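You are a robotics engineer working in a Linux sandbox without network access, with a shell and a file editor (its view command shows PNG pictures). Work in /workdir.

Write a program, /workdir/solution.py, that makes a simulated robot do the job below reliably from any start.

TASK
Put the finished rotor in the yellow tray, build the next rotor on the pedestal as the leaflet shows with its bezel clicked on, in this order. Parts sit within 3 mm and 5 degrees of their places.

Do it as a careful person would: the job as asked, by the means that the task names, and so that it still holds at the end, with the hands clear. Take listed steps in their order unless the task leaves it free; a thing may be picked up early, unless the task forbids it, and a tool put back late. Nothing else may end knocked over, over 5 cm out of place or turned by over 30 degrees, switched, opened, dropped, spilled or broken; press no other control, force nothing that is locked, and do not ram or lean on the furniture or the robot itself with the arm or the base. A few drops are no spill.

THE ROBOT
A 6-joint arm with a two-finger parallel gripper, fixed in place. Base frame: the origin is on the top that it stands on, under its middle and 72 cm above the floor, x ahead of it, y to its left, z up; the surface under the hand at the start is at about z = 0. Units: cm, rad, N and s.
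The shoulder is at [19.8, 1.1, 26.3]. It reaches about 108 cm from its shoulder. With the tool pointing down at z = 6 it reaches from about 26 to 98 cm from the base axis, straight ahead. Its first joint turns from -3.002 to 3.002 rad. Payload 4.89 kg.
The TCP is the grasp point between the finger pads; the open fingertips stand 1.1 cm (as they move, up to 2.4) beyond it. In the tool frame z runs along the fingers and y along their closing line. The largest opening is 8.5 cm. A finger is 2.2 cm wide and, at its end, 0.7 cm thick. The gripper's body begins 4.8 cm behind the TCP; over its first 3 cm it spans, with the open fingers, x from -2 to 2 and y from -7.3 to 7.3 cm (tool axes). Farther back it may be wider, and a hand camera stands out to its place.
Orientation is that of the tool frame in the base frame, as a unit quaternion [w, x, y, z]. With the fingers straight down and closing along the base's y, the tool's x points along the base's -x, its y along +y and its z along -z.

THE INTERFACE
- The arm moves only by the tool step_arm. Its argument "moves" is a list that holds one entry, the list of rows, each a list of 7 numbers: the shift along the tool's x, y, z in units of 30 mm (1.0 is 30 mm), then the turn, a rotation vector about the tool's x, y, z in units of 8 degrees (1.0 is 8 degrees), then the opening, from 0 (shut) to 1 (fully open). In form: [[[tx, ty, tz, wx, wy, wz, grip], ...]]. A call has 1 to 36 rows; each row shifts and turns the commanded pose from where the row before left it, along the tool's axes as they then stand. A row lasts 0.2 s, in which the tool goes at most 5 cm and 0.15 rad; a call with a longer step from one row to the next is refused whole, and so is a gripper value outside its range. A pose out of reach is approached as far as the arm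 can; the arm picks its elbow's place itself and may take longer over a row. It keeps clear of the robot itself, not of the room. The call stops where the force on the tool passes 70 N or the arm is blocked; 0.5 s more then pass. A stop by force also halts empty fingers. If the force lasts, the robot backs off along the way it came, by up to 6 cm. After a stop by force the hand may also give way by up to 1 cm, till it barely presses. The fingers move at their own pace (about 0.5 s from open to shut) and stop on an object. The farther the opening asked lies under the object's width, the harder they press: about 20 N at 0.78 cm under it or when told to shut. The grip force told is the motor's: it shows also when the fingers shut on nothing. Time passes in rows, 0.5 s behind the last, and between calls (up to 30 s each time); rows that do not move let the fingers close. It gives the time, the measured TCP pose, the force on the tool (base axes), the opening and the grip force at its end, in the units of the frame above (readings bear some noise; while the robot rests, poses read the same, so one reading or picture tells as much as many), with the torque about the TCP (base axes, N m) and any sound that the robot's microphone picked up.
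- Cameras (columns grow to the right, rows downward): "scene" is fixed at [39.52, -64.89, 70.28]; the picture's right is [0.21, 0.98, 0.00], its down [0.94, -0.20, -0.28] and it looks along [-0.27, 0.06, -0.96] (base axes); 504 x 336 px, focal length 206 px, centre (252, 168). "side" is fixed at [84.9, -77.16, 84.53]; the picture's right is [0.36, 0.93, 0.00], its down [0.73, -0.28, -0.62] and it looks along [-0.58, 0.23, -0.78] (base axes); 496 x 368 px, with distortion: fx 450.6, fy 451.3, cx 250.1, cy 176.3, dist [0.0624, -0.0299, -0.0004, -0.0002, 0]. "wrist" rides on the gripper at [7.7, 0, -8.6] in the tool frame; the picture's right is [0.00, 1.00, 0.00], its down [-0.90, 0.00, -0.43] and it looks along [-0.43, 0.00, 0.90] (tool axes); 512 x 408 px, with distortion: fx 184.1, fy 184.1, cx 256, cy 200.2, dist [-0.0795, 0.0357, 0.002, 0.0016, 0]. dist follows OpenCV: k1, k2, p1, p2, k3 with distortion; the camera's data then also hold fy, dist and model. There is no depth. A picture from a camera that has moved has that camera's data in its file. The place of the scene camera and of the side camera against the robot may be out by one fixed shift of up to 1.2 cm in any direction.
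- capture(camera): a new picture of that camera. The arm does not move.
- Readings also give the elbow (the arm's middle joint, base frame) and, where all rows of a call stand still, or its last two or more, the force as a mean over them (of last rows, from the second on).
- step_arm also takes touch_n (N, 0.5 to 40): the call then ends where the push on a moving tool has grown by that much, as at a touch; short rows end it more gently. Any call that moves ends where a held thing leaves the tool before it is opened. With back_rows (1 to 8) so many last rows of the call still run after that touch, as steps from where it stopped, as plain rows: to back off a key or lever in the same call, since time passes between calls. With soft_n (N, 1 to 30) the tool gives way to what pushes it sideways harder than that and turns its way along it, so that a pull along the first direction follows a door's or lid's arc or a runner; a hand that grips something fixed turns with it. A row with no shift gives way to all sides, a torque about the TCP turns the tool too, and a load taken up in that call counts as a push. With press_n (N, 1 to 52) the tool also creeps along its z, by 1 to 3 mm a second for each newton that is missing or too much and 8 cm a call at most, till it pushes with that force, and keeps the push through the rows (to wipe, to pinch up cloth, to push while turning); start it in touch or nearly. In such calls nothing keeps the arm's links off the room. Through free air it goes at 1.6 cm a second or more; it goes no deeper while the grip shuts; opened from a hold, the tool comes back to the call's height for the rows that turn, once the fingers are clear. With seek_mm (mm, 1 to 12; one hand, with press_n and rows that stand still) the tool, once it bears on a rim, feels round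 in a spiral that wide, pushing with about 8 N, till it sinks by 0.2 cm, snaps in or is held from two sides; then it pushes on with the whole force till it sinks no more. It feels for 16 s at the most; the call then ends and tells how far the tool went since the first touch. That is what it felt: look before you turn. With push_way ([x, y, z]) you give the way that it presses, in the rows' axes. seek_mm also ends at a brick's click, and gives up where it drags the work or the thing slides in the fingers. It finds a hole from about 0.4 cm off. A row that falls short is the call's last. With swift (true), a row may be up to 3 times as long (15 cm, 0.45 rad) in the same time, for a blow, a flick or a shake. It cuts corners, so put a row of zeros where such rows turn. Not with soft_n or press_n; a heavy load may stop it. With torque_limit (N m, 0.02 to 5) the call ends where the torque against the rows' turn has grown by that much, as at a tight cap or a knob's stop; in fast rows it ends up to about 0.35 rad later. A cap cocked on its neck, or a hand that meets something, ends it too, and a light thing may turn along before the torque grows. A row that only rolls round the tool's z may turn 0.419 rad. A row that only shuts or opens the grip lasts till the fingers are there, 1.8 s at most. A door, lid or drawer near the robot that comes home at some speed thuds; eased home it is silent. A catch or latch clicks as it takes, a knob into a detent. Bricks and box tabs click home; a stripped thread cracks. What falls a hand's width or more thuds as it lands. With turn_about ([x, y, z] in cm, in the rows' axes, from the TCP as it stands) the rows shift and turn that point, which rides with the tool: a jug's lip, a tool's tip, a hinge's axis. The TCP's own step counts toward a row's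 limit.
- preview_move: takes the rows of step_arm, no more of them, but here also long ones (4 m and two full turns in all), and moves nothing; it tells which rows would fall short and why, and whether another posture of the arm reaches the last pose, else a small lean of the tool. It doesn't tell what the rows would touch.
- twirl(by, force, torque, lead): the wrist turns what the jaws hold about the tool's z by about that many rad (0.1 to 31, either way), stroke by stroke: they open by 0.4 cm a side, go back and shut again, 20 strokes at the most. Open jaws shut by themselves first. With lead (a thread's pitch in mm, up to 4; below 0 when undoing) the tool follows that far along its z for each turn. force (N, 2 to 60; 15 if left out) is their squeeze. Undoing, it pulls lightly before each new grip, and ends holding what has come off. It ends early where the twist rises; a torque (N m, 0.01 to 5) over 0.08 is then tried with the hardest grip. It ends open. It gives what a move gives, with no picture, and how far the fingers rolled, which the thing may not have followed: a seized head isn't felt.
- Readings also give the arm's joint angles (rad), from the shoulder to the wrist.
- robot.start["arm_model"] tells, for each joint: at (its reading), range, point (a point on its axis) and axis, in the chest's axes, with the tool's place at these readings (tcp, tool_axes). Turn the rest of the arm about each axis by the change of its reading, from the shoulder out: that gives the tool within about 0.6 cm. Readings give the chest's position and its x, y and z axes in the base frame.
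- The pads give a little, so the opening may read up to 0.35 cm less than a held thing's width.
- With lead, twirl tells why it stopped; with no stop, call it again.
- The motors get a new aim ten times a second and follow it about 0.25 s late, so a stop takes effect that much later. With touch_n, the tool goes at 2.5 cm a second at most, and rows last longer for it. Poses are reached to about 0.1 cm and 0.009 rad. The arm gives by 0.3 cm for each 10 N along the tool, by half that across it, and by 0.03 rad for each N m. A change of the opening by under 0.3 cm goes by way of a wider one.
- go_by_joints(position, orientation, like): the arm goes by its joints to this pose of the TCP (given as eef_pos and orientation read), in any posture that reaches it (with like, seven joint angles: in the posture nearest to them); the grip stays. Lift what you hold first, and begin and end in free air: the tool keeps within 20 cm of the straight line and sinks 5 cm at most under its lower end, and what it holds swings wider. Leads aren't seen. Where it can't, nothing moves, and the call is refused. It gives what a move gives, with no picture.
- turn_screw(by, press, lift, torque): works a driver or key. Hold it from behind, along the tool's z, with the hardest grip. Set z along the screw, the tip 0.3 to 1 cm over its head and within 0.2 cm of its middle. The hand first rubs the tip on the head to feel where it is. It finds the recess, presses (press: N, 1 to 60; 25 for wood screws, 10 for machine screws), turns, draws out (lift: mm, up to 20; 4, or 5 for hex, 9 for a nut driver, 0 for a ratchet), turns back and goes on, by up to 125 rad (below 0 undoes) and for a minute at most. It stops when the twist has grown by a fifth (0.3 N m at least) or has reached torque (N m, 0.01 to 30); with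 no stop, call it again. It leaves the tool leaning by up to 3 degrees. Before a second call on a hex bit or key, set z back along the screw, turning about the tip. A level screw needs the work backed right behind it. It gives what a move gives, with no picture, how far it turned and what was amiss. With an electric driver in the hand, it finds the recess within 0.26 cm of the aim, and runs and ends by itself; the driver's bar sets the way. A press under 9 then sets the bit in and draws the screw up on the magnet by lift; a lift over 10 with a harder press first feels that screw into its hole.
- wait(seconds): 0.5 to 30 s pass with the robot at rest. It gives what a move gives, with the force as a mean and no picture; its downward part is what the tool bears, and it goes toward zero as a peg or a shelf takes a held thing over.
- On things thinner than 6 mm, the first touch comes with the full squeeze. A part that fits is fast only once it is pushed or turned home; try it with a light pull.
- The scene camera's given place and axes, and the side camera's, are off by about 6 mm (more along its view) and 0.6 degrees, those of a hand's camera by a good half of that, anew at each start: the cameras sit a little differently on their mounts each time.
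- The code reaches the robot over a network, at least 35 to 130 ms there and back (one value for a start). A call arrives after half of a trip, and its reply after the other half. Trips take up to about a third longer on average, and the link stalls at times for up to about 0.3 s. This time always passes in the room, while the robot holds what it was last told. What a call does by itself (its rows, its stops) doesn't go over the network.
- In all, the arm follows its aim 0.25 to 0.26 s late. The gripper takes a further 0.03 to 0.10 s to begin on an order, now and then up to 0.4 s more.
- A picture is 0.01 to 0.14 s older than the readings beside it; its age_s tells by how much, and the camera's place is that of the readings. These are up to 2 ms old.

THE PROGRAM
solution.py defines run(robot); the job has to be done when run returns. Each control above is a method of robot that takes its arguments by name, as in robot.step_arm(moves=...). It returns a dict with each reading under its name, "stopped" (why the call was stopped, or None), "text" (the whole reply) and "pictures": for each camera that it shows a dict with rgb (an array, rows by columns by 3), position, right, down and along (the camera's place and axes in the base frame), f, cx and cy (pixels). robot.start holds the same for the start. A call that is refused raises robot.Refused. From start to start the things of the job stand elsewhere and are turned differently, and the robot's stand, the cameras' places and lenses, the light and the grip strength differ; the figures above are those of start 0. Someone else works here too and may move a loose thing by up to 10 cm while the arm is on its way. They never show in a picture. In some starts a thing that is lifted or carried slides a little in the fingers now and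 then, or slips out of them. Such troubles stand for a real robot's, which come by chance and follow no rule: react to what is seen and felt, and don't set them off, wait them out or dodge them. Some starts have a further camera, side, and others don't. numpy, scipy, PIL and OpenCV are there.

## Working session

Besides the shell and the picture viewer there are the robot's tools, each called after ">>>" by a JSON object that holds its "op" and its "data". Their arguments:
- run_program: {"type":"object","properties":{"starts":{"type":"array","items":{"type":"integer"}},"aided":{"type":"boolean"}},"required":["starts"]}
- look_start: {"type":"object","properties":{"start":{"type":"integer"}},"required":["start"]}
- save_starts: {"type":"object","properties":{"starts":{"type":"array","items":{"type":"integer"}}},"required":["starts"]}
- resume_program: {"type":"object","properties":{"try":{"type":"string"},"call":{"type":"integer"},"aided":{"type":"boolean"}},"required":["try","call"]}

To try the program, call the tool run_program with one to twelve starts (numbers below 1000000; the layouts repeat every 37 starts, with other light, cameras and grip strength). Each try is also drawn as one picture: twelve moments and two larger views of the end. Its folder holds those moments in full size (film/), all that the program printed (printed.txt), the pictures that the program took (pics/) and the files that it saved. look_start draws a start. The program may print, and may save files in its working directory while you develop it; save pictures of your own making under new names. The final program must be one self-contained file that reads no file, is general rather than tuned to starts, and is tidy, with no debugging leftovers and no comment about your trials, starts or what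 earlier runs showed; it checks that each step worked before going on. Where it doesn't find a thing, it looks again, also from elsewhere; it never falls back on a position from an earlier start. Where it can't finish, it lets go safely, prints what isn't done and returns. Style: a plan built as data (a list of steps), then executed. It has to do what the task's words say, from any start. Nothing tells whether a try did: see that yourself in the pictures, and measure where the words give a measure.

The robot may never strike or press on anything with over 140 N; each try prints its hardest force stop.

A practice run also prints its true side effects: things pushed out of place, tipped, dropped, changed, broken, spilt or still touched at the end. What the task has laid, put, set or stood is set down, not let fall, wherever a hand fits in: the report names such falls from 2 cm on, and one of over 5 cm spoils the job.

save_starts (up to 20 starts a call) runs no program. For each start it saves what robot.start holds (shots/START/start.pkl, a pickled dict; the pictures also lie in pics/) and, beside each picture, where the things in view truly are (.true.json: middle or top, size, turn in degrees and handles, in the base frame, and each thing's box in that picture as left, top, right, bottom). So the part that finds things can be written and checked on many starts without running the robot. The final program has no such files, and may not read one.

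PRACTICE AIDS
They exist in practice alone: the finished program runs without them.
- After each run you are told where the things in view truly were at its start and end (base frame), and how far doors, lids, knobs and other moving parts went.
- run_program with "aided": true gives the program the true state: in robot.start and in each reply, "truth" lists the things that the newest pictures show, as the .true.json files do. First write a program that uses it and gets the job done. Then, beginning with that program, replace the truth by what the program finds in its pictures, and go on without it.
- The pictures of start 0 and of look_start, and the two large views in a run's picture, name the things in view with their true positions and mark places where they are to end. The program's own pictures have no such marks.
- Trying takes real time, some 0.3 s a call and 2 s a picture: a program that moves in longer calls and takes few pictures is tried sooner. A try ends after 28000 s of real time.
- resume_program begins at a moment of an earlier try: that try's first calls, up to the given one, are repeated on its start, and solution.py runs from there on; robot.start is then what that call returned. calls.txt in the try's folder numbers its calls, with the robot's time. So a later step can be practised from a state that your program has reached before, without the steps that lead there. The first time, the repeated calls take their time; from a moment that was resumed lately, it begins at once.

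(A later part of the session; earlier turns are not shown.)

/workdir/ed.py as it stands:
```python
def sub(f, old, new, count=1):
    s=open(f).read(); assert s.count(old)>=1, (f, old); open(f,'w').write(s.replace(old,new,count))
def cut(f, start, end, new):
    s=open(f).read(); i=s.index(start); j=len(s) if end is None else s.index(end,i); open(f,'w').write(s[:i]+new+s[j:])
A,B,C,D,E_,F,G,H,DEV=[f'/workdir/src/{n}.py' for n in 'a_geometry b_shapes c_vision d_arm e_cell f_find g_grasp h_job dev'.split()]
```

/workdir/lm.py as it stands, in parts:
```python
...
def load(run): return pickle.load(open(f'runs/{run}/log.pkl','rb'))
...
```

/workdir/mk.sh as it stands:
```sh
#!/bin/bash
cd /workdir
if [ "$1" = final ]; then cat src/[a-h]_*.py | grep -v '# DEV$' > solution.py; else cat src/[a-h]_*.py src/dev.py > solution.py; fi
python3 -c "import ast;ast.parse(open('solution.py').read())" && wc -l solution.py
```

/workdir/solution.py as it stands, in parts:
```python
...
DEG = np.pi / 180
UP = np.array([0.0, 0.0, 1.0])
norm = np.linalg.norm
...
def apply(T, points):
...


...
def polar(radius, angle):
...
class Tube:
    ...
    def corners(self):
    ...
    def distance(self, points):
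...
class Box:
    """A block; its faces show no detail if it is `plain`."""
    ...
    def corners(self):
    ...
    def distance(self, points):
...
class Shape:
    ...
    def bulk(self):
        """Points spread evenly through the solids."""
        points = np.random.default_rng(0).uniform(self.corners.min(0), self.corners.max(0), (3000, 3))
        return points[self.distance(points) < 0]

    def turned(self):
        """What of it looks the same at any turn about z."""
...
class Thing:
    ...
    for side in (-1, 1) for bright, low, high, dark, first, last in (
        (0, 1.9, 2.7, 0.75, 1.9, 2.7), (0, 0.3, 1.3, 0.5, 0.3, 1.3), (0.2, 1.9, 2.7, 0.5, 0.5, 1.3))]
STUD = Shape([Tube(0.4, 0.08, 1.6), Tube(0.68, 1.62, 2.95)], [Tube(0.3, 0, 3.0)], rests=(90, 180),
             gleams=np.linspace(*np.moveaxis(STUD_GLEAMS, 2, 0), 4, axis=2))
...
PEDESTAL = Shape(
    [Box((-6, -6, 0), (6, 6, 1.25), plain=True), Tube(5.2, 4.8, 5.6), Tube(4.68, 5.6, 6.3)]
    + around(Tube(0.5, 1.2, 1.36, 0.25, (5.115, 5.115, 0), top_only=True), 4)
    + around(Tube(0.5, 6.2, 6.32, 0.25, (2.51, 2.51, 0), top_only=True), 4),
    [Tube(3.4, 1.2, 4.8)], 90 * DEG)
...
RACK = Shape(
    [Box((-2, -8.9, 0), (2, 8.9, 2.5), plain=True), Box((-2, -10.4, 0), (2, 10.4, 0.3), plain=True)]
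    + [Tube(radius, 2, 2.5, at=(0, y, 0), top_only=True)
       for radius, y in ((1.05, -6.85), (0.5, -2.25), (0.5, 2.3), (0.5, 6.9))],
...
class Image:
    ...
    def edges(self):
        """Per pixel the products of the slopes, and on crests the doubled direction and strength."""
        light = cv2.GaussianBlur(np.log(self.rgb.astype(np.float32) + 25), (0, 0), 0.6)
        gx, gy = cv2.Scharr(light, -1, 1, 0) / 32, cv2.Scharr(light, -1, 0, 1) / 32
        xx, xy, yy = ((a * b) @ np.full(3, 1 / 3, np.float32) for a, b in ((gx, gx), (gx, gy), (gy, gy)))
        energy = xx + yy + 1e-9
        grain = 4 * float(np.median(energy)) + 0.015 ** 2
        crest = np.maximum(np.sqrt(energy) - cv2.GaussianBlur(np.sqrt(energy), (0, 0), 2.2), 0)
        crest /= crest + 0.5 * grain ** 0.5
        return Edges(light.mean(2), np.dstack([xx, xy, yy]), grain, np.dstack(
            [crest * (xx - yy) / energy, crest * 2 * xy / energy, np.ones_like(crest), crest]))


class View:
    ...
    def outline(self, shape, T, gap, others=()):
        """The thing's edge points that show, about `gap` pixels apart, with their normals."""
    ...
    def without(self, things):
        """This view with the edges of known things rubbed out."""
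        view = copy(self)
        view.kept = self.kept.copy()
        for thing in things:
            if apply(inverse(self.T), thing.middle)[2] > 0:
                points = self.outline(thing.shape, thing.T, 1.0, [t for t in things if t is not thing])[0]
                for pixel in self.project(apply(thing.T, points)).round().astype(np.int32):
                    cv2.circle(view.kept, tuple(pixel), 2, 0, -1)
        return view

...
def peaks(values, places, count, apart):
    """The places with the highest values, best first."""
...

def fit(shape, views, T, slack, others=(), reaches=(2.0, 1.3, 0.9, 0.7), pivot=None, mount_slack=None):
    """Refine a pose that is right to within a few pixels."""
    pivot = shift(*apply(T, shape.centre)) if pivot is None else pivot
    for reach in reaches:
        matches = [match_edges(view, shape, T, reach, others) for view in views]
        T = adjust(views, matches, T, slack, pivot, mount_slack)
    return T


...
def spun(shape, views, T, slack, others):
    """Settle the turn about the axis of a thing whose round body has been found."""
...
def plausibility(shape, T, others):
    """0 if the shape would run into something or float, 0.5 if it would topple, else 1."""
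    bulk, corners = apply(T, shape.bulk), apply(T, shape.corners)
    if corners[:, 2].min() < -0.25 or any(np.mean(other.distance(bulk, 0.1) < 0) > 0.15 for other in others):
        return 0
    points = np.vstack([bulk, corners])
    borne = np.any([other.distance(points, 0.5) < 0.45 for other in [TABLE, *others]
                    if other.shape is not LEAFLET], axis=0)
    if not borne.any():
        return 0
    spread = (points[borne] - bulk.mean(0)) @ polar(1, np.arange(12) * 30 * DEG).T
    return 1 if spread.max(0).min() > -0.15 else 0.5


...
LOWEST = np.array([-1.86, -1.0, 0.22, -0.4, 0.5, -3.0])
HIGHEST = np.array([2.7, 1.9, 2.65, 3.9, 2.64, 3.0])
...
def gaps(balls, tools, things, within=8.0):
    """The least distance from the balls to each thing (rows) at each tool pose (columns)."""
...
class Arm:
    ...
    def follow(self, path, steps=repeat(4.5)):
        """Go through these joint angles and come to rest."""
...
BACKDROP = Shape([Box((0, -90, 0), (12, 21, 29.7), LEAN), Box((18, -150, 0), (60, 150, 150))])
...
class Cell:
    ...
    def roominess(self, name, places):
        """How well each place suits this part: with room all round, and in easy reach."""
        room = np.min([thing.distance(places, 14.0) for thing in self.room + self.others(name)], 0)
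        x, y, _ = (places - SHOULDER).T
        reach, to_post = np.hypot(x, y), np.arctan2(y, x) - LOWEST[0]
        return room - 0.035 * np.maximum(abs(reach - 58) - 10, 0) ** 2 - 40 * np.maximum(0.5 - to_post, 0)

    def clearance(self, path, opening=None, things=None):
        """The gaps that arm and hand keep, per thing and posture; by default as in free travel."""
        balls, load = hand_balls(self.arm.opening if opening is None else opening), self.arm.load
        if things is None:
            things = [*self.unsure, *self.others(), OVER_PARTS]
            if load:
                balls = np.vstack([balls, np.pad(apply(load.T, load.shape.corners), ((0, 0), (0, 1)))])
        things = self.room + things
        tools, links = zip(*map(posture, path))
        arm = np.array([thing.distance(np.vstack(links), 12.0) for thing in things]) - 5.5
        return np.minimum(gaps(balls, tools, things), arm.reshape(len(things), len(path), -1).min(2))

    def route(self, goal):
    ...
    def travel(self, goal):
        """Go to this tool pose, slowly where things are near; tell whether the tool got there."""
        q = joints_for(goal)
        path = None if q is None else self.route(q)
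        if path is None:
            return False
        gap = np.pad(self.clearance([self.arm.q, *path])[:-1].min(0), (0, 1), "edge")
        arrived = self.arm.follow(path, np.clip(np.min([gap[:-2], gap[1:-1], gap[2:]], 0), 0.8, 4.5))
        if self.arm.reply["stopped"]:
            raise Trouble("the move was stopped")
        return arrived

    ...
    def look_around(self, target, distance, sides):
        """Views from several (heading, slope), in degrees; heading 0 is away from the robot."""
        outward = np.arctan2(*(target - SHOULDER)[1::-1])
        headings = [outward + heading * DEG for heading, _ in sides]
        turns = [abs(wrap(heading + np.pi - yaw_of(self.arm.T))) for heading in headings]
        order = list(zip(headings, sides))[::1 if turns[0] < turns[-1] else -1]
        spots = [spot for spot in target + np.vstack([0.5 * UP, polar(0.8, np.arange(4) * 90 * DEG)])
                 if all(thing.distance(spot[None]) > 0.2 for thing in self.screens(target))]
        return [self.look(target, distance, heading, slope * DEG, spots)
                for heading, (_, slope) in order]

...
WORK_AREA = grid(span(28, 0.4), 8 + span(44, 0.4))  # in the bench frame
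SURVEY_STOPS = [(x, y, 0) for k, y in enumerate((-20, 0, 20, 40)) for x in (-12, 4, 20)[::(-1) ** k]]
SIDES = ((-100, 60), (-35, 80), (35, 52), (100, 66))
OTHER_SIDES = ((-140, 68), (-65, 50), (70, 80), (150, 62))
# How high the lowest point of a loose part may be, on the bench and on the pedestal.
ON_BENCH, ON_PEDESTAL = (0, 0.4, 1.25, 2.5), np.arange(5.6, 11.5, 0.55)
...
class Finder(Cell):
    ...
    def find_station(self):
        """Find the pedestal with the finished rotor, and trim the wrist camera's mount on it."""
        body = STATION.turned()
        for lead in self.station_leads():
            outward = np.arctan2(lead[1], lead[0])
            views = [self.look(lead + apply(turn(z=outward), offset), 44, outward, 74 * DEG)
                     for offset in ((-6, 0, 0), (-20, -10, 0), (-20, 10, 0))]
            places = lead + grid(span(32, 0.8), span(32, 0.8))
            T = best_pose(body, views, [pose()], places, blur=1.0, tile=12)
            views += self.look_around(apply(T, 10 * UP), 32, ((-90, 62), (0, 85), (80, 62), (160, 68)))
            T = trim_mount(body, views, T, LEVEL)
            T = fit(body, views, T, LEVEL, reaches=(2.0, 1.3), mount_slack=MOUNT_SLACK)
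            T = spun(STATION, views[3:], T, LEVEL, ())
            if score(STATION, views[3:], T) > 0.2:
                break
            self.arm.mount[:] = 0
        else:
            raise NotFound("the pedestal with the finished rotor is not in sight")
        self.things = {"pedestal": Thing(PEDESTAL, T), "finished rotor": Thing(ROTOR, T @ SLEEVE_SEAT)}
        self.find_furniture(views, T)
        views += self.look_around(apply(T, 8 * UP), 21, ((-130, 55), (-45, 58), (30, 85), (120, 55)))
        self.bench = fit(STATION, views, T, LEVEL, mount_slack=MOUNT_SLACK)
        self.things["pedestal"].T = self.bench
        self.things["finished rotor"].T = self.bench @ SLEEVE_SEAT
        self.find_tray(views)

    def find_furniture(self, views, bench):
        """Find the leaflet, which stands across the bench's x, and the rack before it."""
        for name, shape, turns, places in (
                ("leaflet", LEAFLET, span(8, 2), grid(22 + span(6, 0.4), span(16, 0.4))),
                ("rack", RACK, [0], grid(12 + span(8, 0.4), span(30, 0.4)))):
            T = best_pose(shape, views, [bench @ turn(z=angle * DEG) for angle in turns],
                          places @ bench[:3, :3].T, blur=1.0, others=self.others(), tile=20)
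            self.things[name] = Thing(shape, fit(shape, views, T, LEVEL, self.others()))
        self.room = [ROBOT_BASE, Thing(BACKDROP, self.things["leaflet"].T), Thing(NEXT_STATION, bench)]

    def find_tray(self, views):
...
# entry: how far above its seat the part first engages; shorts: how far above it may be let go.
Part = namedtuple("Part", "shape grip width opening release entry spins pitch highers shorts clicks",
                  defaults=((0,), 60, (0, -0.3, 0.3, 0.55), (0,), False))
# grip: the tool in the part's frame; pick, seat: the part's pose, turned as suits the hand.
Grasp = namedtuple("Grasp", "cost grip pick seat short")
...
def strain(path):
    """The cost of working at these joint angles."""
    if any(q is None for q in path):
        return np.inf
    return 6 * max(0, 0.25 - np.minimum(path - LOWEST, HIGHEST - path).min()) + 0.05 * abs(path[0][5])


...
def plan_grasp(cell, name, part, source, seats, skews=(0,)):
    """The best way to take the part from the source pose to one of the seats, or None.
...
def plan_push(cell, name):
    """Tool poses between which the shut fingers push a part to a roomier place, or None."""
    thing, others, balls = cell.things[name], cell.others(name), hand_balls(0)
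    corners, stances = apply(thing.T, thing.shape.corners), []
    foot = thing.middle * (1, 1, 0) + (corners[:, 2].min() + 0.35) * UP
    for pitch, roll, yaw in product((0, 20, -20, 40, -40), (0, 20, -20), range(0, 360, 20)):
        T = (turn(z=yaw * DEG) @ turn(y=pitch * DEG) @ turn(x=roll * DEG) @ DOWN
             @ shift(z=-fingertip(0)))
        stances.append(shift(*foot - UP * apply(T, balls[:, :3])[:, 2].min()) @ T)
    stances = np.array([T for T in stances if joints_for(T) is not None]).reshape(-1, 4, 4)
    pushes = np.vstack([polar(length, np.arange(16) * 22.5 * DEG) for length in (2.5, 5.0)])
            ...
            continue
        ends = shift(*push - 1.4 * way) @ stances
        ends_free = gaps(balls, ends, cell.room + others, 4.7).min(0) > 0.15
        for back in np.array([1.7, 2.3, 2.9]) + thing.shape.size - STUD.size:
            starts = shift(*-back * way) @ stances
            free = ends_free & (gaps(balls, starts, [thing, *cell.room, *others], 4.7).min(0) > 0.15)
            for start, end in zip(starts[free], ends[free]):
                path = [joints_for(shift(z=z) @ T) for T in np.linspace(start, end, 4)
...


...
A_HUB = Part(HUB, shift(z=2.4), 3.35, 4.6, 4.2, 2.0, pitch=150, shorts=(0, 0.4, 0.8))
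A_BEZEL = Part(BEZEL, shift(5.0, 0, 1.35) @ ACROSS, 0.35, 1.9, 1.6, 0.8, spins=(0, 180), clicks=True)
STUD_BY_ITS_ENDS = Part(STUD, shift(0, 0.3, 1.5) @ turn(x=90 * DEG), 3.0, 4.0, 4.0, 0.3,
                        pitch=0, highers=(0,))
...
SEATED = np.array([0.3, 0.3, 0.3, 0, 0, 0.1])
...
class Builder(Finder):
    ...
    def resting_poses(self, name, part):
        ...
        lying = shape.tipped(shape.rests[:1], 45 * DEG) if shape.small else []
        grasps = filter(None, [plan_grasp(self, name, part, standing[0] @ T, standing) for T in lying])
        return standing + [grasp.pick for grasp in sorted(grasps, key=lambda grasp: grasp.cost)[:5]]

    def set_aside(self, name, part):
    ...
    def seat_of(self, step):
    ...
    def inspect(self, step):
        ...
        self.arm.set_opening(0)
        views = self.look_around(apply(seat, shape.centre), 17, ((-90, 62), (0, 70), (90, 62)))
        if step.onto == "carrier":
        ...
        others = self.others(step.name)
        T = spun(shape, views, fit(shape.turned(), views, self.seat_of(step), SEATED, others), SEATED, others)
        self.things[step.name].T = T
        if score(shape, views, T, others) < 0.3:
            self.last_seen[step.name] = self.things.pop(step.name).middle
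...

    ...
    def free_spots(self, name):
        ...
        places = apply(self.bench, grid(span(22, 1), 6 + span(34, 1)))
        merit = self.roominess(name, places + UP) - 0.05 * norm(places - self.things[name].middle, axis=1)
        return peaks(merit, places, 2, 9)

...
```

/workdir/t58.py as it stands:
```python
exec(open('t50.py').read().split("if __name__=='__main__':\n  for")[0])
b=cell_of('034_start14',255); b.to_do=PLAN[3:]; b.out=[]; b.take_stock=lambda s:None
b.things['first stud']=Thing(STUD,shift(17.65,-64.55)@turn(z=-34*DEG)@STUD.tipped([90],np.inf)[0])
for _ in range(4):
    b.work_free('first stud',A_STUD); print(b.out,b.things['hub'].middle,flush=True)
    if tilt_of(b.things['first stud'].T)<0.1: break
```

```bash
cd /workdir && python3 - <<'E'
from ed import *
sub(A,"        points = np.random.default_rng(0).uniform(self.corners.min(0), self.corners.max(0), (3000, 3))\n",
"        low, high = self.corners.min(0), self.corners.max(0)\n        points = np.random.default_rng(0).uniform(low, high, (3000, 3))\n")
sub(B,'''        (0, 1.9, 2.7, 0.75, 1.9, 2.7), (0, 0.3, 1.3, 0.5, 0.3, 1.3), (0.2, 1.9, 2.7, 0.5, 0.5, 1.3))]''',
'''        (0, 1.9, 2.7, 0.75, 1.9, 2.7), (0, 0.3, 1.3, 0.5, 0.3, 1.3),
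        (0.2, 1.9, 2.7, 0.5, 0.5, 1.3))]''')
sub(B,'''    [Box((-2, -8.9, 0), (2, 8.9, 2.5), plain=True), Box((-2, -10.4, 0), (2, 10.4, 0.3), plain=True)]''',
'''    [Box((-2, -8.9, 0), (2, 8.9, 2.5), plain=True),
     Box((-2, -10.4, 0), (2, 10.4, 0.3), plain=True)]''')
sub(C,'"""Per pixel the products of the slopes, and on crests the doubled direction and strength."""','"""Per pixel the slopes\' products, and on crests the doubled direction and strength."""')
sub(C,"        xx, xy, yy = ((a * b) @ np.full(3, 1 / 3, np.float32) for a, b in ((gx, gx), (gx, gy), (gy, gy)))\n",
"        xx, xy, yy = (rgb @ np.full(3, 1 / 3, np.float32) for rgb in (gx * gx, gx * gy, gy * gy))\n")
sub(C,"                points = self.outline(thing.shape, thing.T, 1.0, [t for t in things if t is not thing])[0]\n",
"                others = [other for other in things if other is not thing]\n                points = self.outline(thing.shape, thing.T, 1.0, others)[0]\n")
sub(C,"reaches=(2.0, 1.3, 0.9, 0.7), pivot=None, mount_slack=None):","reaches=(2.0, 1.3, 0.9, 0.7), pivot=None,\n        mount_slack=None):")
sub(C,"    if corners[:, 2].min() < -0.25 or any(np.mean(other.distance(bulk, 0.1) < 0) > 0.15 for other in others):\n",
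"    overlaps = [np.mean(other.distance(bulk, 0.1) < 0) for other in others]\n    if corners[:, 2].min() < -0.25 or max(overlaps, default=0) > 0.15:\n")
sub(E_,"        return room - 0.035 * np.maximum(abs(reach - 58) - 10, 0) ** 2 - 40 * np.maximum(0.5 - to_post, 0)\n",
"        return (room - 0.035 * np.maximum(abs(reach - 58) - 10, 0) ** 2\n                - 40 * np.maximum(0.5 - to_post, 0))\n")
sub(E_,"                balls = np.vstack([balls, np.pad(apply(load.T, load.shape.corners), ((0, 0), (0, 1)))])\n",
"                corners = apply(load.T, load.shape.corners)\n                balls = np.vstack([balls, np.c_[corners, np.zeros(len(corners))]])\n")
sub(E_,"        return np.minimum(gaps(balls, tools, things), arm.reshape(len(things), len(path), -1).min(2))\n",
"        arm = arm.reshape(len(things), len(path), -1).min(2)\n        return np.minimum(gaps(balls, tools, things), arm)\n")
sub(E_,"        arrived = self.arm.follow(path, np.clip(np.min([gap[:-2], gap[1:-1], gap[2:]], 0), 0.8, 4.5))\n",
"        steps = np.clip(np.min([gap[:-2], gap[1:-1], gap[2:]], 0), 0.8, 4.5)\n        arrived = self.arm.follow(path, steps)\n")
sub(E_,'''        spots = [spot for spot in target + np.vstack([0.5 * UP, polar(0.8, np.arange(4) * 90 * DEG)])
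                 if all(''','''        spots = target + np.vstack([0.5 * UP, polar(0.8, np.arange(4) * 90 * DEG)])
        spots = [spot for spot in spots
                 if all(''')
sub(F,"SURVEY_STOPS = [(x, y, 0) for k, y in enumerate((-20, 0, 20, 40)) for x in (-12, 4, 20)[::(-1) ** k]]",
"SURVEY_STOPS = [(x, y, 0) for k, y in enumerate((-20, 0, 20, 40))\n                for x in (-12, 4, 20)[::(-1) ** k]]")
sub(F,"SIDES = ((-100, 60)","# Sets of directions to look from, as (heading, slope) in degrees.\nSIDES = ((-100, 60)")
sub(F,"# How high the lowest","STATION_SIDES = ((-90, 62), (0, 85), (80, 62), (160, 68))\nCLOSER_STATION_SIDES = ((-130, 55), (-45, 58), (30, 85), (120, 55))\nSEAT_SIDES = ((-90, 62), (0, 70), (90, 62))\n# How high the lowest")
sub(F,"32, ((-90, 62), (0, 85), (80, 62), (160, 68)))","32, STATION_SIDES)")
sub(F,"21, ((-130, 55), (-45, 58), (30, 85), (120, 55)))","21, CLOSER_STATION_SIDES)")
sub(H,"17, ((-90, 62), (0, 70), (90, 62)))","17, SEAT_SIDES)")
sub(F,'''Thing(PEDESTAL, T), "finished rotor": Thing''','''Thing(PEDESTAL, T),\n                       "finished rotor": Thing''')
sub(F,'''Thing(BACKDROP, self.things["leaflet"].T), Thing(NEXT''','''Thing(BACKDROP, self.things["leaflet"].T),\n                     Thing(NEXT''')
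sub(G,'''Part = namedtuple("Part", "shape grip width opening release entry spins pitch highers shorts clicks",
                  defaults''','''Part = namedtuple("Part",
                  "shape grip width opening release entry spins pitch highers shorts clicks",
                  defaults''')
sub(G,"    return 6 * max(0, 0.25 - np.minimum(path - LOWEST, HIGHEST - path).min()) + 0.05 * abs(path[0][5])\n",
"    margin = np.minimum(path - LOWEST, HIGHEST - path).min()\n    return 6 * max(0, 0.25 - margin) + 0.05 * abs(path[0][5])\n")
sub(G,"            free = ends_free & (gaps(balls, starts, [thing, *cell.room, *others], 4.7).min(0) > 0.15)\n",
"            free = ends_free & (gaps(balls, starts, [thing, *around_it], 4.7).min(0) > 0.15)\n")
sub(G,"gaps(balls, ends, cell.room + others, 4.7)","gaps(balls, ends, around_it, 4.7)")
sub(G,"    corners, stances = apply(thing.T, thing.shape.corners), []\n","    corners, stances, around_it = apply(thing.T, thing.shape.corners), [], cell.room + others\n")
sub(H,"0.35, 1.9, 1.6, 0.8, spins=(0, 180), clicks=True)","0.35, 1.9, 1.6, 0.8,\n               spins=(0, 180), clicks=True)")
sub(H,'''        grasps = filter(None, [plan_grasp(self, name, part, standing[0] @ T, standing) for T in lying])
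        return standing + [grasp.pick for grasp in sorted(grasps, key=lambda grasp: grasp.cost)[:5]]
''','''        grasps = [plan_grasp(self, name, part, standing[0] @ T, standing) for T in lying]
        grasps = sorted(filter(None, grasps), key=lambda grasp: grasp.cost)
        return standing + [grasp.pick for grasp in grasps[:5]]
''')
sub(H,"        T = spun(shape, views, fit(shape.turned(), views, self.seat_of(step), SEATED, others), SEATED, others)\n        self.things[step.name].T = T\n",
"        T = fit(shape.turned(), views, self.seat_of(step), SEATED, others)\n        self.things[step.name].T = T = spun(shape, views, T, SEATED, others)\n")
sub(H,'''        merit = self.roominess(name, places + UP) - 0.05 * norm(places - self.things[name].middle, axis=1)
        return peaks(merit, places, 2, 9)''','''        way = norm(places - self.things[name].middle, axis=1)
        return peaks(self.roominess(name, places + UP) - 0.05 * way, places, 2, 9)''')
E
awk 'length>100{print FILENAME":"FNR": "$0}' src/[a-h]_*.py | grep -v "# DEV$"; timeout 200 python3 t58.py; ./mk.sh final; grep -n "DEV\|truth\|open(" solution.py; sed -n '/^class Builder/,$p' solution.py
```

```text
['c0 p0>T0'] [ 36.915 -39.441   2.15 ]
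['c0 p0>T0', 'Ec16 p0>T90'] [ 36.915 -39.441   2.15 ]
['c0 p0>T0', 'Ec16 p0>T90', 'c6 p50>T0'] [ 36.915 -39.441   2.15 ]
1631 solution.py
class Builder(Finder):
    """Carries out the steps of the plan."""

    def __init__(self, robot):
        super().__init__(robot)
        self.to_do = list(PLAN)
        self.last_seen = {}  # where each part was that has to be found anew

    def go(self, tool):
        try:
            if not self.travel(tool):
                raise Trouble("the hand did not get there")
        finally:
            self.check_hold()

    def holding(self):
        """Whether what was gripped is still between the fingers."""
        arm = self.arm
        if abs(arm.opening - arm.width) > 0.2:
            arm.load = None
        return arm.load is not None

    def check_hold(self):
        if self.arm.load and not self.holding():
            raise Trouble("it has left the hand")

    def measure_load(self, slack):
        """See how far a part has slid or swung between the pads; the fingers hide a small one."""
        arm, shape = self.arm, self.arm.load.shape
        if shape.small:
            return
        T, views = arm.T @ arm.load.T, [arm.capture(past_load=False)]
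        pads = arm.T @ shift(z=fingertip(arm.width) - 0.5)
        pads = pads @ turn(y=np.arctan2(pads[2, 0], pads[2, 2]))
        swings = [pads @ turn(y=swing) @ inverse(pads) @ T for swing in span(3 * slack[4], 0.03)]
        slides = grid(span(3 * slack[0], 0.08), [0], span(3 * slack[2], 0.08)) @ pads[:3, :3].T
        T = best_pose(shape, views, swings, slides, blur=0.6)
        T = fit(shape, views, T, slack, reaches=(1.3, 0.9, 0.7), pivot=pads)
        if score(shape, views, T) > 0.12:
            arm.load.T = inverse(arm.T) @ T

    def pick(self, name, part, grasp):
        arm, tool = self.arm, grasp.pick @ grasp.grip
        arm.set_opening(part.opening)
        self.go(shift(z=HOVER) @ tool)
        if not self.still_there(name):
            raise Trouble("it is no longer where it was")
        arm.settle(shift(z=HOVER) @ tool, 0.1)
        arm.line(shift(z=0.3) @ tool, step=0.45, touch_n=6)
        if arm.T[2, 3] > tool[2, 3] + 0.6:
            self.duds.append(self.things[name].middle)
            raise Trouble("something is in the fingers' way")
        arm.settle(tool)
        self.forget_views()
        arm.set_opening(0)
        offset = apply(inverse(tool), arm.T[:3, 3]) * (1, 0, 1)
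        arm.load, arm.width = Thing(part.shape, shift(*-offset) @ inverse(grasp.grip)), part.width
        arm.heard = ""
        if not self.holding():
            self.duds.append(self.things[name].middle)
            raise Trouble("the fingers did not get hold of it")
        del self.things[name]
        arm.line(shift(z=1) @ tool, step=0.4)
        arm.line(shift(z=HOVER) @ tool, step=1.2)
        self.check_hold()

    def lower(self, height, touch):
        """Go straight down to this height; tell whether nothing was touched."""
        arm = self.arm
        free = height > arm.T[2, 3] or arm.line(shift(z=height - arm.T[2, 3]) @ arm.T,
                                                 step=0.15, touch_n=touch)
        self.check_hold()
        return free

    def insert(self, part, seat, short):
        """Lower the held part until it is `short` of its seat; where it meets a rim, try again."""
        arm = self.arm
        self.go(shift(z=part.entry + 3) @ seat @ inverse(arm.load.T))
        for count, probe in enumerate(PROBES):
            self.measure_load(BUMPED if count else CARRIED)
            tool = shift(*probe) @ seat @ inverse(arm.load.T)
            arm.line(shift(z=part.entry + 1) @ tool, step=1.0)
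            arm.settle(shift(z=part.entry + 1) @ tool, 0.08)
            if self.lower(tool[2, 3] + part.entry + 0.15, 3):
                arm.settle(shift(z=part.entry + 0.15) @ tool)
            for touch in (3, 6):
                self.lower(tool[2, 3] + (short or -0.25), touch)
                above = arm.T[2, 3] - tool[2, 3] - short
                if above < 0.15:
                    break
            if above < max(0.4, (part.entry - short) / 2):
                return
            arm.line(shift(z=part.entry + 2) @ tool, step=1.0)
            self.check_hold()
        raise Trouble("it does not go in")

    def click(self):
        """Press the held part down until it is heard to click."""
        arm = self.arm
        for force in (8, 12, 16, 22):
            if "snap" not in arm.heard:
                arm.send(arm.rest(8), press_n=force, push_way=(-arm.T[2, :3]).tolist())
        arm.line(shift(z=0.02) @ arm.T)
        if "snap" not in arm.heard:
            raise Trouble("it does not click")

    def let_go(self, opening):
        arm = self.arm
        arm.set_opening(opening)
        arm.load = None
        arm.line(shift(z=2.5) @ arm.T, step=0.8)
        arm.line(shift(z=2.0) @ arm.T)

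    def give_up(self, name, part, grasp):
        """Put a part that is still held back where it came from; note where to seek it."""
        arm, home = self.arm, grasp.pick @ grasp.grip
        if self.holding():
            arm.line(shift(z=part.entry + 1) @ arm.T, step=1.0)
            with suppress(Trouble):
                self.go(shift(z=HOVER) @ home)
                arm.settle(shift(z=HOVER) @ home)
            arm.line(shift(z=home[2, 3] - 0.3 - arm.T[2, 3]) @ arm.T, step=0.25, touch_n=4)
        if self.things.pop(name, None):
            self.last_seen[name] = home[:3, 3]
        else:
            # A part that falls is missed a moment later, so it lies somewhat back along the way.
            back = (home - arm.T)[:3, 3] * (1, 1, 0)
            self.last_seen[name] = arm.T[:3, 3] + back * min(0.5, 5 / (norm(back) + 0.1))
        self.let_go(max(part.release, arm.opening))
        self.forget_views()

    def move(self, name, part, grasp, onto=None):
        """Take the part from where it lies to the grasp's seat; if that fails, let go safely."""
        try:
            self.pick(name, part, grasp)
            if onto == "tray":
                grasp = grasp._replace(seat=self.follow_tray(grasp.seat))
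            self.insert(part, grasp.seat, grasp.short)
            if part.clicks:
                self.click()
            if onto == "carrier":
                self.true_up_carrier()
        except (Trouble, NotFound, self.robot.Refused):
            self.give_up(name, part, grasp)
            raise
        self.let_go(part.release)

    def resting_poses(self, name, part):
        """Poses on free spots: standing, and lying so that it is easy to stand the part up next."""
        shape, standing = part.shape, [pose(spot) for spot in self.free_spots(name)]
        lying = shape.tipped(shape.rests[:1], 45 * DEG) if shape.small else []
        grasps = [plan_grasp(self, name, part, standing[0] @ T, standing) for T in lying]
        grasps = sorted(filter(None, grasps), key=lambda grasp: grasp.cost)
        return standing + [grasp.pick for grasp in grasps[:5]]

    def set_aside(self, name, part):
        """Stand a part on a free spot, or else lay it there; tell whether there was a way to."""
        part = part._replace(release=part.opening, entry=0.3, shorts=(0,), clicks=False)
        seats, ways = self.resting_poses(name, part), [(part, (0,))]
        if part.shape.small:
            ways.append((part, (-17, 17)))
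        if part.shape is STUD:
            ways.append((STUD_BY_ITS_ENDS, (0, -12, 12)))
        for held, skews in ways:
            grasp = plan_grasp(self, name, held, self.things[name].T, seats, skews)
            if grasp:
                self.move(name, held, grasp)
                self.last_seen[name] = apply(grasp.seat, part.shape.centre)
                return True
        return False

    def make_room(self, name):
        """Set aside a loose part that stands close to this one; tell whether there was one."""
        middle = self.things[name].middle[None]
        for step in self.to_do[1:]:
            if (step.name in self.things and self.things[step.name].distance(middle) < 4
                    and self.set_aside(step.name, step.part)):
                self.take_stock([step])
                return True
        return False

    def push_clear(self, name):
        """Push a small part to where there is more room; tell whether there was a way to."""
        arm, stroke = self.arm, self.things[name].shape.small and plan_push(self, name)
        if stroke:
            arm.set_opening(0)
            self.go(shift(z=HOVER) @ stroke[0])
            arm.settle(shift(z=HOVER) @ stroke[0], 0.1)
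            if arm.line(stroke[0], step=0.45, touch_n=6):
                arm.line(stroke[1], step=0.25, touch_n=6)
            arm.line(shift(z=HOVER) @ arm.T, step=0.8)
            self.last_seen[name] = self.things.pop(name).middle
            self.forget_views()
        return bool(stroke)

    def work_free(self, name, part):
        """Bring a part that cannot go straight to its seat into a better place."""
        if not (self.set_aside(name, part) or self.make_room(name) or self.push_clear(name)):
            self.last_seen[name] = self.things.pop(name).middle
            self.duds.append(self.last_seen[name])
            self.forget_views()
            raise Trouble("the hand cannot get at it")

    def follow_tray(self, seat):
        """Go over a seat in the tray; if the tray has been moved, the seat goes with it."""
        before = self.things["tray"].T
        self.go(shift(z=7) @ seat @ inverse(self.arm.load.T))
        if not self.still_there("tray"):
            self.find_tray(self.look_around(before[:3, 3], 34, SIDES[1:3]))
        return shift(*(self.things["tray"].T - before)[:3, 3]) @ seat

    def true_up_carrier(self):
        """Turn the carrier square to the bench by the part that is held in it."""
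        carrier = self.things["carrier"]
        askew = wrap(yaw_of(carrier.T) - yaw_of(self.bench @ CARRIER_SEAT), THIRD)
        if abs(askew) > 1.5 * DEG:
            square = carrier.T @ turn(z=-askew)
            self.arm.line(square @ inverse(carrier.T) @ self.arm.T, step=0.1)
            carrier.T = square

    def seat_of(self, step):
        return self.things[step.onto].T @ step.seat

    def inspect(self, step):
        """Look at the part in its seat and note its pose, or that it has to be sought."""
        shape, holder, seat = step.part.shape, self.things[step.onto], self.seat_of(step)
        self.things[step.name] = Thing(shape, seat)
        self.arm.set_opening(0)
        views = self.look_around(apply(seat, shape.centre), 17, SEAT_SIDES)
        if step.onto == "carrier":
            holder.T = fit(CARRIER, views, holder.T, LEVEL, self.others(step.onto))
        others = self.others(step.name)
        T = fit(shape.turned(), views, self.seat_of(step), SEATED, others)
        self.things[step.name].T = T = spun(shape, views, T, SEATED, others)
        if score(shape, views, T, others) < 0.3:
            self.last_seen[step.name] = self.things.pop(step.name).middle
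            raise Trouble("it is not seen in its seat")

    def is_seated(self, step):
        part, off = step.part, inverse(self.seat_of(step)) @ self.things[step.name].T
        return (norm(off[:2, 3]) < (2 if step.onto == "tray" else 0.3) and abs(off[2, 3]) < 0.25
                and tilt_of(off) < 8 * DEG and (not part.clicks or "snap" in self.arm.heard)
                and (step.onto == "tray" or not part.shape.period
                     or abs(wrap(yaw_of(off), part.shape.period)) < 6 * DEG))

    def free_spots(self, name):
        """Some places on the bench, well apart, that suit the part; the best first."""
        places = apply(self.bench, grid(span(22, 1), 6 + span(34, 1)))
        way = norm(places - self.things[name].middle, axis=1)
        return peaks(self.roominess(name, places + UP) - 0.05 * way, places, 2, 9)

    def take_stock(self, steps):
        """Find the parts of these steps, so that the hand can keep clear of them."""
        for step in sorted(steps, key=lambda step: -step.part.shape.size):
            if step.name not in self.things:
                with suppress(NotFound):  # it is sought again when its turn comes
                    self.find(step.name, step.part.shape, self.last_seen.get(step.name), rounds=1)

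    def look_over(self):
        self.arm.set_opening(0)
        self.find_station()
        self.take_stock(PLAN)
        return True

    def advance(self, step):
        """Bring the step nearer its end; tell whether it is done."""
        name, part = step.name, step.part
        if name not in self.things:
            self.find(name, part.shape, self.last_seen.get(name))
        if self.is_seated(step):
            return True
        T = self.things[name].T
        grasp = tilt_of(T) < 6 * DEG and plan_grasp(self, name, part, T, [self.seat_of(step)])
        if grasp:
            self.move(name, part, grasp, step.onto)
            self.inspect(step)
            return self.is_seated(step)
        self.work_free(name, part)
        return False

    def persist(self, subject, attempt, *arguments):
        """Repeat an attempt until it works."""
        for _ in range(ATTEMPTS):
            try:
                if attempt(*arguments):
                    return
            except (Trouble, self.robot.Refused) as trouble:
                print(f"{subject}: {trouble}")
                self.rise()
        raise Trouble(f"no success with the {subject}")


def run(robot):
    builder = Builder(robot)
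    try:
        builder.rise()
        builder.persist("bench", builder.look_over)
        for step in PLAN:
            builder.persist(step.name, builder.advance, step)
            builder.to_do.pop(0)
    except (Trouble, NotFound, robot.Refused) as trouble:
        print(f"Stopped: {trouble}. Not done: {', '.join(step.name for step in builder.to_do)}.")
    builder.rise()
```

>>> {"op": "run_program", "data": {"starts": [3734,3751,3776,3811,3857,3897,3928,3988,4004,4046]}}

```text
start 3734: the program ran to its end; ended at 773 s after 459 calls; force stops 0; side effects: none; picture: runs/040_start3734/film.png
truly, at the start (base frame, cm): finished rotor middle [59.0, -26.8, 9.5], turned -180.0 degrees; yellow tray top [78.7, -20.2, 0.4], turned -33.0 degrees; aluminium sleeve middle [38.3, -38.0, 2.1], turned -30.0 degrees; moulded carrier middle [55.2, -37.6, 2.4], turned -106.0 degrees; drive stud middle [92.5, -51.3, 1.5], turned 74.0 degrees; drive stud middle [57.5, -17.3, 1.5], turned -122.0 degrees; drive stud middle [82.2, -38.1, 1.5], turned 110.0 degrees; steel hub middle [76.0, -36.2, 1.6], turned -115.0 degrees; tabbed bezel middle [98.5, -21.3, 1.4], turned 70.0 degrees; baffle nut middle [17.0, -24.8, 0.8], turned 180.0 degrees
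truly, at the end (base frame, cm): finished rotor middle [78.9, -20.6, 4.3], turned -154.0 degrees; yellow tray top [78.7, -20.2, 0.4], turned -33.0 degrees; aluminium sleeve middle [59.0, -26.8, 7.7], turned -7.0 degrees; moulded carrier middle [59.0, -26.8, 8.7], turned -61.0 degrees; drive stud middle [61.6, -25.4, 9.1], turned -74.0 degrees; drive stud middle [59.0, -29.7, 9.1], turned -168.0 degrees; drive stud middle [56.5, -25.3, 9.1], turned -177.0 degrees; steel hub middle [59.0, -26.8, 11.3], turned -58.0 degrees; tabbed bezel middle [59.0, -26.8, 11.0], turned 60.0 degrees; yellow tray middle [78.7, -20.2, 1.0], turned -33.0 degrees; leaflet middle [66.8, -57.1, 13.3], turned -177.0 degrees

start 3751: the program ran to its end; ended at 625 s after 366 calls; force stops 0; side effects: none; picture: runs/040_start3751/film.png
truly, at the start (base frame, cm): finished rotor middle [22.8, -53.6, 9.5], turned 135.0 degrees; yellow tray top [40.3, -62.4, 0.4], turned 111.0 degrees; aluminium sleeve middle [28.8, -36.5, 2.1], turned 174.0 degrees; moulded carrier middle [1.3, -51.7, 2.4], turned 125.0 degrees; drive stud middle [36.4, -78.7, 1.5], turned 159.0 degrees; drive stud middle [28.3, -88.6, 1.5], turned -61.0 degrees; drive stud middle [12.8, -56.4, 1.5], turned -22.0 degrees; steel hub middle [16.0, -65.6, 2.2], turned -165.0 degrees; tabbed bezel middle [45.7, -87.7, 1.4], turned -14.0 degrees; leaflet middle [-1.3, -74.3, 13.3], turned 135.0 degrees; filter bowl middle [-14.7, -31.7, 4.7], turned 135.0 degrees; baffle nut middle [-5.5, -22.5, 0.8], turned 135.0 degrees
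truly, at the end (base frame, cm): finished rotor middle [40.3, -62.4, 4.3], turned 169.0 degrees; yellow tray top [40.3, -62.4, 0.4], turned 111.0 degrees; aluminium sleeve middle [22.7, -53.6, 7.7], turned 174.0 degrees; moulded carrier middle [22.7, -53.7, 8.7], turned 15.0 degrees; drive stud middle [22.0, -50.9, 9.1], turned 160.0 degrees; drive stud middle [20.7, -55.7, 9.1], turned 177.0 degrees; drive stud middle [25.6, -54.5, 9.1], turned 154.0 degrees; steel hub middle [22.8, -53.7, 11.3], turned 168.0 degrees; tabbed bezel middle [22.7, -53.7, 11.0], turned 135.0 degrees; leaflet middle [-1.3, -74.3, 13.3], turned 135.0 degrees; yellow tray middle [40.3, -62.4, 1.0], turned 111.0 degrees

start 3776: the program ran to its end; ended at 577 s after 340 calls; force stops 0; side effects: none; picture: runs/040_start3776/film.png
truly, at the start (base frame, cm): finished rotor middle [54.0, -26.8, 9.5], turned -180.0 degrees; yellow tray top [73.0, -25.8, 0.4], turned 180.0 degrees; aluminium sleeve middle [36.9, -18.8, 2.1], turned -78.0 degrees; moulded carrier middle [30.1, -36.4, 2.4], turned -143.0 degrees; drive stud middle [45.2, -37.4, 1.5], turned -64.0 degrees; drive stud middle [88.6, -22.5, 1.5], turned -48.0 degrees; drive stud middle [56.0, -33.3, 1.5], turned 100.0 degrees; steel hub middle [65.1, -44.5, 2.2], turned -74.0 degrees; tabbed bezel middle [90.7, -45.9, 1.4], turned 19.0 degrees
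truly, at the end (base frame, cm): finished rotor middle [72.9, -26.1, 4.3], turned 150.0 degrees; yellow tray top [73.0, -25.8, 0.4], turned -180.0 degrees; aluminium sleeve middle [54.0, -26.8, 7.7], turned -8.0 degrees; moulded carrier middle [54.0, -26.7, 8.7], turned -58.0 degrees; drive stud middle [51.5, -25.3, 9.1], turned -37.0 degrees; drive stud middle [56.5, -25.2, 9.1], turned 20.0 degrees; drive stud middle [54.1, -29.6, 9.1], turned -98.0 degrees; steel hub middle [54.0, -26.7, 11.3], turned -31.0 degrees; tabbed bezel middle [54.0, -26.7, 11.0], turned -60.0 degrees; yellow tray middle [73.0, -25.8, 1.0], turned -180.0 degrees; leaflet middle [56.7, -58.5, 13.3], turned -180.0 degrees

start 3811: the program ran to its end; ended at 611 s after 353 calls; force stops 0; side effects: none; picture: runs/040_start3811/film.png
truly, at the start (base frame, cm): finished rotor middle [19.3, -50.1, 9.5], turned 135.0 degrees; yellow tray top [35.1, -57.0, 0.4], turned 82.0 degrees; aluminium sleeve middle [23.7, -28.2, 2.1], turned 30.0 degrees; moulded carrier middle [-5.9, -38.7, 2.4], turned -13.0 degrees; drive stud middle [54.0, -70.9, 1.5], turned -165.0 degrees; drive stud middle [28.1, -42.7, 1.5], turned -168.0 degrees; drive stud middle [17.1, -72.1, 1.5], turned 94.0 degrees; steel hub middle [8.8, -58.2, 2.2], turned 95.0 degrees; tabbed bezel middle [36.7, -87.7, 1.4], turned -56.0 degrees; yellow tray middle [35.1, -57.0, 1.0], turned 82.0 degrees
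truly, at the end (base frame, cm): finished rotor middle [34.8, -57.2, 4.3], turned 114.0 degrees; yellow tray top [35.1, -57.0, 0.4], turned 82.0 degrees; aluminium sleeve middle [19.3, -50.1, 7.7], turned 89.0 degrees; moulded carrier middle [19.3, -50.1, 8.7], turned 15.0 degrees; drive stud middle [22.1, -50.8, 9.1], turned -117.0 degrees; drive stud middle [17.3, -52.1, 9.1], turned 129.0 degrees; drive stud middle [18.6, -47.3, 9.1], turned -22.0 degrees; steel hub middle [19.3, -50.1, 11.3], turned 111.0 degrees; tabbed bezel middle [19.3, -50.1, 11.0], turned -105.0 degrees; yellow tray middle [35.1, -57.0, 1.0], turned 82.0 degrees; leaflet middle [-0.9, -75.1, 13.3], turned 136.0 degrees

start 3857: the program ran to its end; ended at 653 s after 385 calls; force stops 0; side effects: none; picture: runs/040_start3857/film.png
truly, at the start (base frame, cm): finished rotor middle [54.0, -26.8, 9.5], turned 180.0 degrees; yellow tray top [68.4, -24.8, 0.4], turned 94.0 degrees; aluminium sleeve middle [44.1, -5.8, 2.1], turned -139.0 degrees; moulded carrier middle [34.8, -35.7, 2.4], turned 33.0 degrees; drive stud middle [87.5, -47.0, 1.5], turned 126.0 degrees; drive stud middle [82.7, -33.8, 1.5], turned 29.0 degrees; drive stud middle [46.9, -34.9, 1.5], turned 124.0 degrees; steel hub middle [84.8, -24.7, 2.2], turned 166.0 degrees; tabbed bezel middle [96.9, -30.6, 1.4], turned -101.0 degrees; filter bowl middle [12.0, -37.8, 4.7], turned 180.0 degrees; leaflet middle [-5.0, -58.2, 13.3], turned 180.0 degrees; baffle nut middle [12.0, -24.8, 0.8], turned 180.0 degrees
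truly, at the end (base frame, cm): finished rotor middle [67.9, -24.9, 4.3], turned 153.0 degrees; yellow tray top [68.4, -24.8, 0.4], turned 94.0 degrees; aluminium sleeve middle [54.0, -26.8, 7.7], turned -134.0 degrees; moulded carrier middle [53.9, -26.7, 8.7], turned 61.0 degrees; drive stud middle [51.4, -25.3, 9.1], turned -84.0 degrees; drive stud middle [54.0, -29.6, 9.1], turned -33.0 degrees; drive stud middle [56.4, -25.2, 9.1], turned -135.0 degrees; steel hub middle [54.0, -26.7, 11.3], turned 150.0 degrees; tabbed bezel middle [53.9, -26.7, 11.0], turned -60.0 degrees; yellow tray middle [68.4, -24.8, 1.0], turned 94.0 degrees; leaflet middle [62.5, -55.2, 13.3], turned 180.0 degrees
carrier: it is no longer where it was

start 3897: the program ran to its end; ended at 565 s after 331 calls; force stops 0; side effects: none; picture: runs/040_start3897/film.png
truly, at the start (base frame, cm): finished rotor middle [44.0, -26.8, 9.5], turned -180.0 degrees; yellow tray top [62.0, -21.4, 0.4], turned 54.0 degrees; aluminium sleeve middle [30.8, -41.3, 2.1], turned 91.0 degrees; moulded carrier middle [17.0, -45.6, 2.4], turned 44.0 degrees; drive stud middle [72.0, -36.4, 1.5], turned -89.0 degrees; drive stud middle [65.4, -38.1, 1.5], turned 77.0 degrees; drive stud middle [73.1, -45.7, 1.5], turned -25.0 degrees; steel hub middle [43.2, -42.2, 2.2], turned 175.0 degrees; tabbed bezel middle [82.6, -27.7, 1.4], turned -156.0 degrees; yellow tray middle [62.0, -21.4, 1.0], turned 54.0 degrees; leaflet middle [48.0, -58.2, 13.3], turned 180.0 degrees
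truly, at the end (base frame, cm): finished rotor middle [61.9, -21.4, 4.3], turned -157.0 degrees; yellow tray top [62.0, -21.4, 0.4], turned 54.0 degrees; aluminium sleeve middle [44.0, -26.8, 7.7], turned 113.0 degrees; moulded carrier middle [44.0, -26.8, 8.7], turned 61.0 degrees; drive stud middle [44.0, -29.8, 9.1], turned -134.0 degrees; drive stud middle [41.5, -25.4, 9.1], turned 139.0 degrees; drive stud middle [46.5, -25.4, 9.1], turned -132.0 degrees; steel hub middle [44.0, -26.8, 11.3], turned 176.0 degrees; tabbed bezel middle [44.0, -26.8, 11.0], turned 180.0 degrees; yellow tray middle [62.0, -21.4, 1.0], turned 54.0 degrees; leaflet middle [48.0, -58.2, 13.3], turned 180.0 degrees

start 3928: the program ran to its end; ended at 796 s after 496 calls; force stops 0; side effects: none; picture: runs/040_start3928/film.png
truly, at the start (base frame, cm): finished rotor middle [54.0, -26.8, 9.5], turned -180.0 degrees; yellow tray top [74.9, -27.3, 0.4], turned -106.0 degrees; aluminium sleeve middle [54.9, -7.0, 2.1], turned -93.0 degrees; moulded carrier middle [40.8, -34.7, 2.4], turned -76.0 degrees; drive stud middle [62.4, -16.8, 1.5], turned -36.0 degrees; drive stud middle [55.1, -39.9, 1.5], turned 55.0 degrees; drive stud middle [82.8, -42.3, 1.5], turned -58.0 degrees; steel hub middle [26.3, -31.9, 2.2], turned -124.0 degrees; tabbed bezel middle [93.1, -29.4, 1.4], turned 109.0 degrees; filter bowl middle [12.0, -37.8, 4.7], turned 180.0 degrees; leaflet middle [67.5, -55.8, 13.3], turned 177.0 degrees
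truly, at the end (base frame, cm): finished rotor middle [74.8, -27.5, 4.3], turned -132.0 degrees; yellow tray top [74.9, -27.3, 0.4], turned -106.0 degrees; aluminium sleeve middle [54.0, -26.8, 7.7], turned -113.0 degrees; moulded carrier middle [53.9, -26.7, 8.7], turned -60.0 degrees; drive stud middle [53.9, -29.6, 9.1], turned -98.0 degrees; drive stud middle [51.4, -25.3, 9.1], turned 71.0 degrees; drive stud middle [56.5, -25.3, 9.1], turned 18.0 degrees; steel hub middle [53.9, -26.8, 11.3], turned -104.0 degrees; tabbed bezel middle [53.9, -26.7, 11.0], turned 60.0 degrees; yellow tray middle [74.9, -27.3, 1.0], turned -106.0 degrees; leaflet middle [67.5, -55.8, 13.3], turned 177.0 degrees
sleeve: it has left the hand
carrier: it is no longer where it was
hub: it has left the hand
bezel: it has left the hand

start 3988: the program ran to its end; ended at 639 s after 376 calls; force stops 0; side effects: none; picture: runs/040_start3988/film.png
truly, at the start (base frame, cm): finished rotor middle [19.3, -50.1, 9.5], turned 135.0 degrees; yellow tray top [38.7, -60.4, 0.4], turned -48.0 degrees; aluminium sleeve middle [37.1, -34.6, 2.1], turned -11.0 degrees; moulded carrier middle [-4.7, -41.0, 2.4], turned -13.0 degrees; drive stud middle [34.1, -75.2, 1.5], turned -169.0 degrees; drive stud middle [5.1, -59.2, 1.5], turned 22.0 degrees; drive stud middle [6.5, -54.8, 1.5], turned -2.0 degrees; steel hub middle [12.7, -45.8, 2.2], turned 123.0 degrees; tabbed bezel middle [47.8, -80.4, 1.4], turned 128.0 degrees; yellow tray middle [38.7, -60.4, 1.0], turned -48.0 degrees
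truly, at the end (base frame, cm): finished rotor middle [38.3, -60.2, 4.3], turned -169.0 degrees; yellow tray top [38.7, -60.4, 0.4], turned -48.0 degrees; aluminium sleeve middle [19.3, -50.0, 7.7], turned -48.0 degrees; moulded carrier middle [19.3, -50.0, 8.7], turned 16.0 degrees; drive stud middle [17.3, -52.0, 9.1], turned 128.0 degrees; drive stud middle [22.1, -50.7, 9.1], turned -160.0 degrees; drive stud middle [18.5, -47.2, 9.1], turned -63.0 degrees; steel hub middle [19.4, -50.0, 11.3], turned 79.0 degrees; tabbed bezel middle [19.3, -50.0, 11.0], turned -105.0 degrees; leaflet middle [-1.1, -74.0, 13.3], turned 132.0 degrees; yellow tray middle [38.7, -60.4, 1.0], turned -48.0 degrees
hub: the hand did not get there

start 4004: the program ran to its end; ended at 675 s after 393 calls; force stops 0; side effects: none; picture: runs/040_start4004/film.png
truly, at the start (base frame, cm): finished rotor middle [64.0, -26.8, 9.5], turned -180.0 degrees; yellow tray top [82.4, -19.7, 0.4], turned 77.0 degrees; aluminium sleeve middle [45.6, -14.8, 2.1], turned 6.0 degrees; moulded carrier middle [49.7, -40.6, 2.4], turned -55.0 degrees; drive stud middle [92.3, -49.0, 1.5], turned -168.0 degrees; drive stud middle [59.9, -39.3, 1.5], turned -110.0 degrees; drive stud middle [66.3, -13.0, 1.5], turned 32.0 degrees; steel hub middle [81.1, -35.8, 1.6], turned -58.0 degrees; tabbed bezel middle [106.1, -28.0, 1.4], turned 117.0 degrees
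truly, at the end (base frame, cm): finished rotor middle [82.3, -19.6, 4.3], turned -134.0 degrees; yellow tray top [82.4, -19.7, 0.4], turned 77.0 degrees; aluminium sleeve middle [64.0, -26.8, 7.7], turned 10.0 degrees; moulded carrier middle [64.0, -26.8, 8.7], turned -60.0 degrees; drive stud middle [61.5, -25.4, 9.1], turned 47.0 degrees; drive stud middle [66.6, -25.4, 9.1], turned -33.0 degrees; drive stud middle [64.0, -29.7, 9.1], turned -34.0 degrees; steel hub middle [64.1, -26.8, 11.3], turned -19.0 degrees; tabbed bezel middle [64.0, -26.8, 11.0], turned 180.0 degrees; yellow tray middle [82.4, -19.7, 1.0], turned 77.0 degrees; leaflet middle [68.5, -59.2, 13.3], turned -180.0 degrees

start 4046: the program ran to its end; ended at 631 s after 364 calls; force stops 0; side effects: none; picture: runs/040_start4046/film.png
truly, at the start (base frame, cm): finished rotor middle [59.0, -26.8, 9.5], turned -180.0 degrees; yellow tray top [75.3, -24.3, 0.4], turned 5.0 degrees; aluminium sleeve middle [55.6, -40.6, 2.1], turned -103.0 degrees; moulded carrier middle [35.7, -32.1, 2.4], turned -94.0 degrees; drive stud middle [86.8, -26.0, 1.5], turned 147.0 degrees; drive stud middle [87.5, -39.3, 1.5], turned -123.0 degrees; drive stud middle [74.9, -45.6, 1.5], turned -86.0 degrees; steel hub middle [40.2, -18.9, 2.2], turned 10.0 degrees; tabbed bezel middle [99.8, -26.1, 1.4], turned -148.0 degrees
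truly, at the end (base frame, cm): finished rotor middle [75.3, -24.7, 4.3], turned 155.0 degrees; yellow tray top [75.3, -24.3, 0.4], turned 5.0 degrees; aluminium sleeve middle [59.0, -26.8, 7.7], turned -98.0 degrees; moulded carrier middle [59.1, -26.8, 8.7], turned -60.0 degrees; drive stud middle [61.6, -25.4, 9.1], turned -157.0 degrees; drive stud middle [59.1, -29.7, 9.1], turned 173.0 degrees; drive stud middle [56.6, -25.4, 9.1], turned -42.0 degrees; steel hub middle [59.1, -26.8, 11.3], turned 9.0 degrees; tabbed bezel middle [59.1, -26.8, 11.0], turned 60.0 degrees; yellow tray middle [75.3, -24.3, 1.0], turned 5.0 degrees; leaflet middle [62.8, -58.4, 13.3], turned -180.0 degrees
bezel: it is no longer where it was
```

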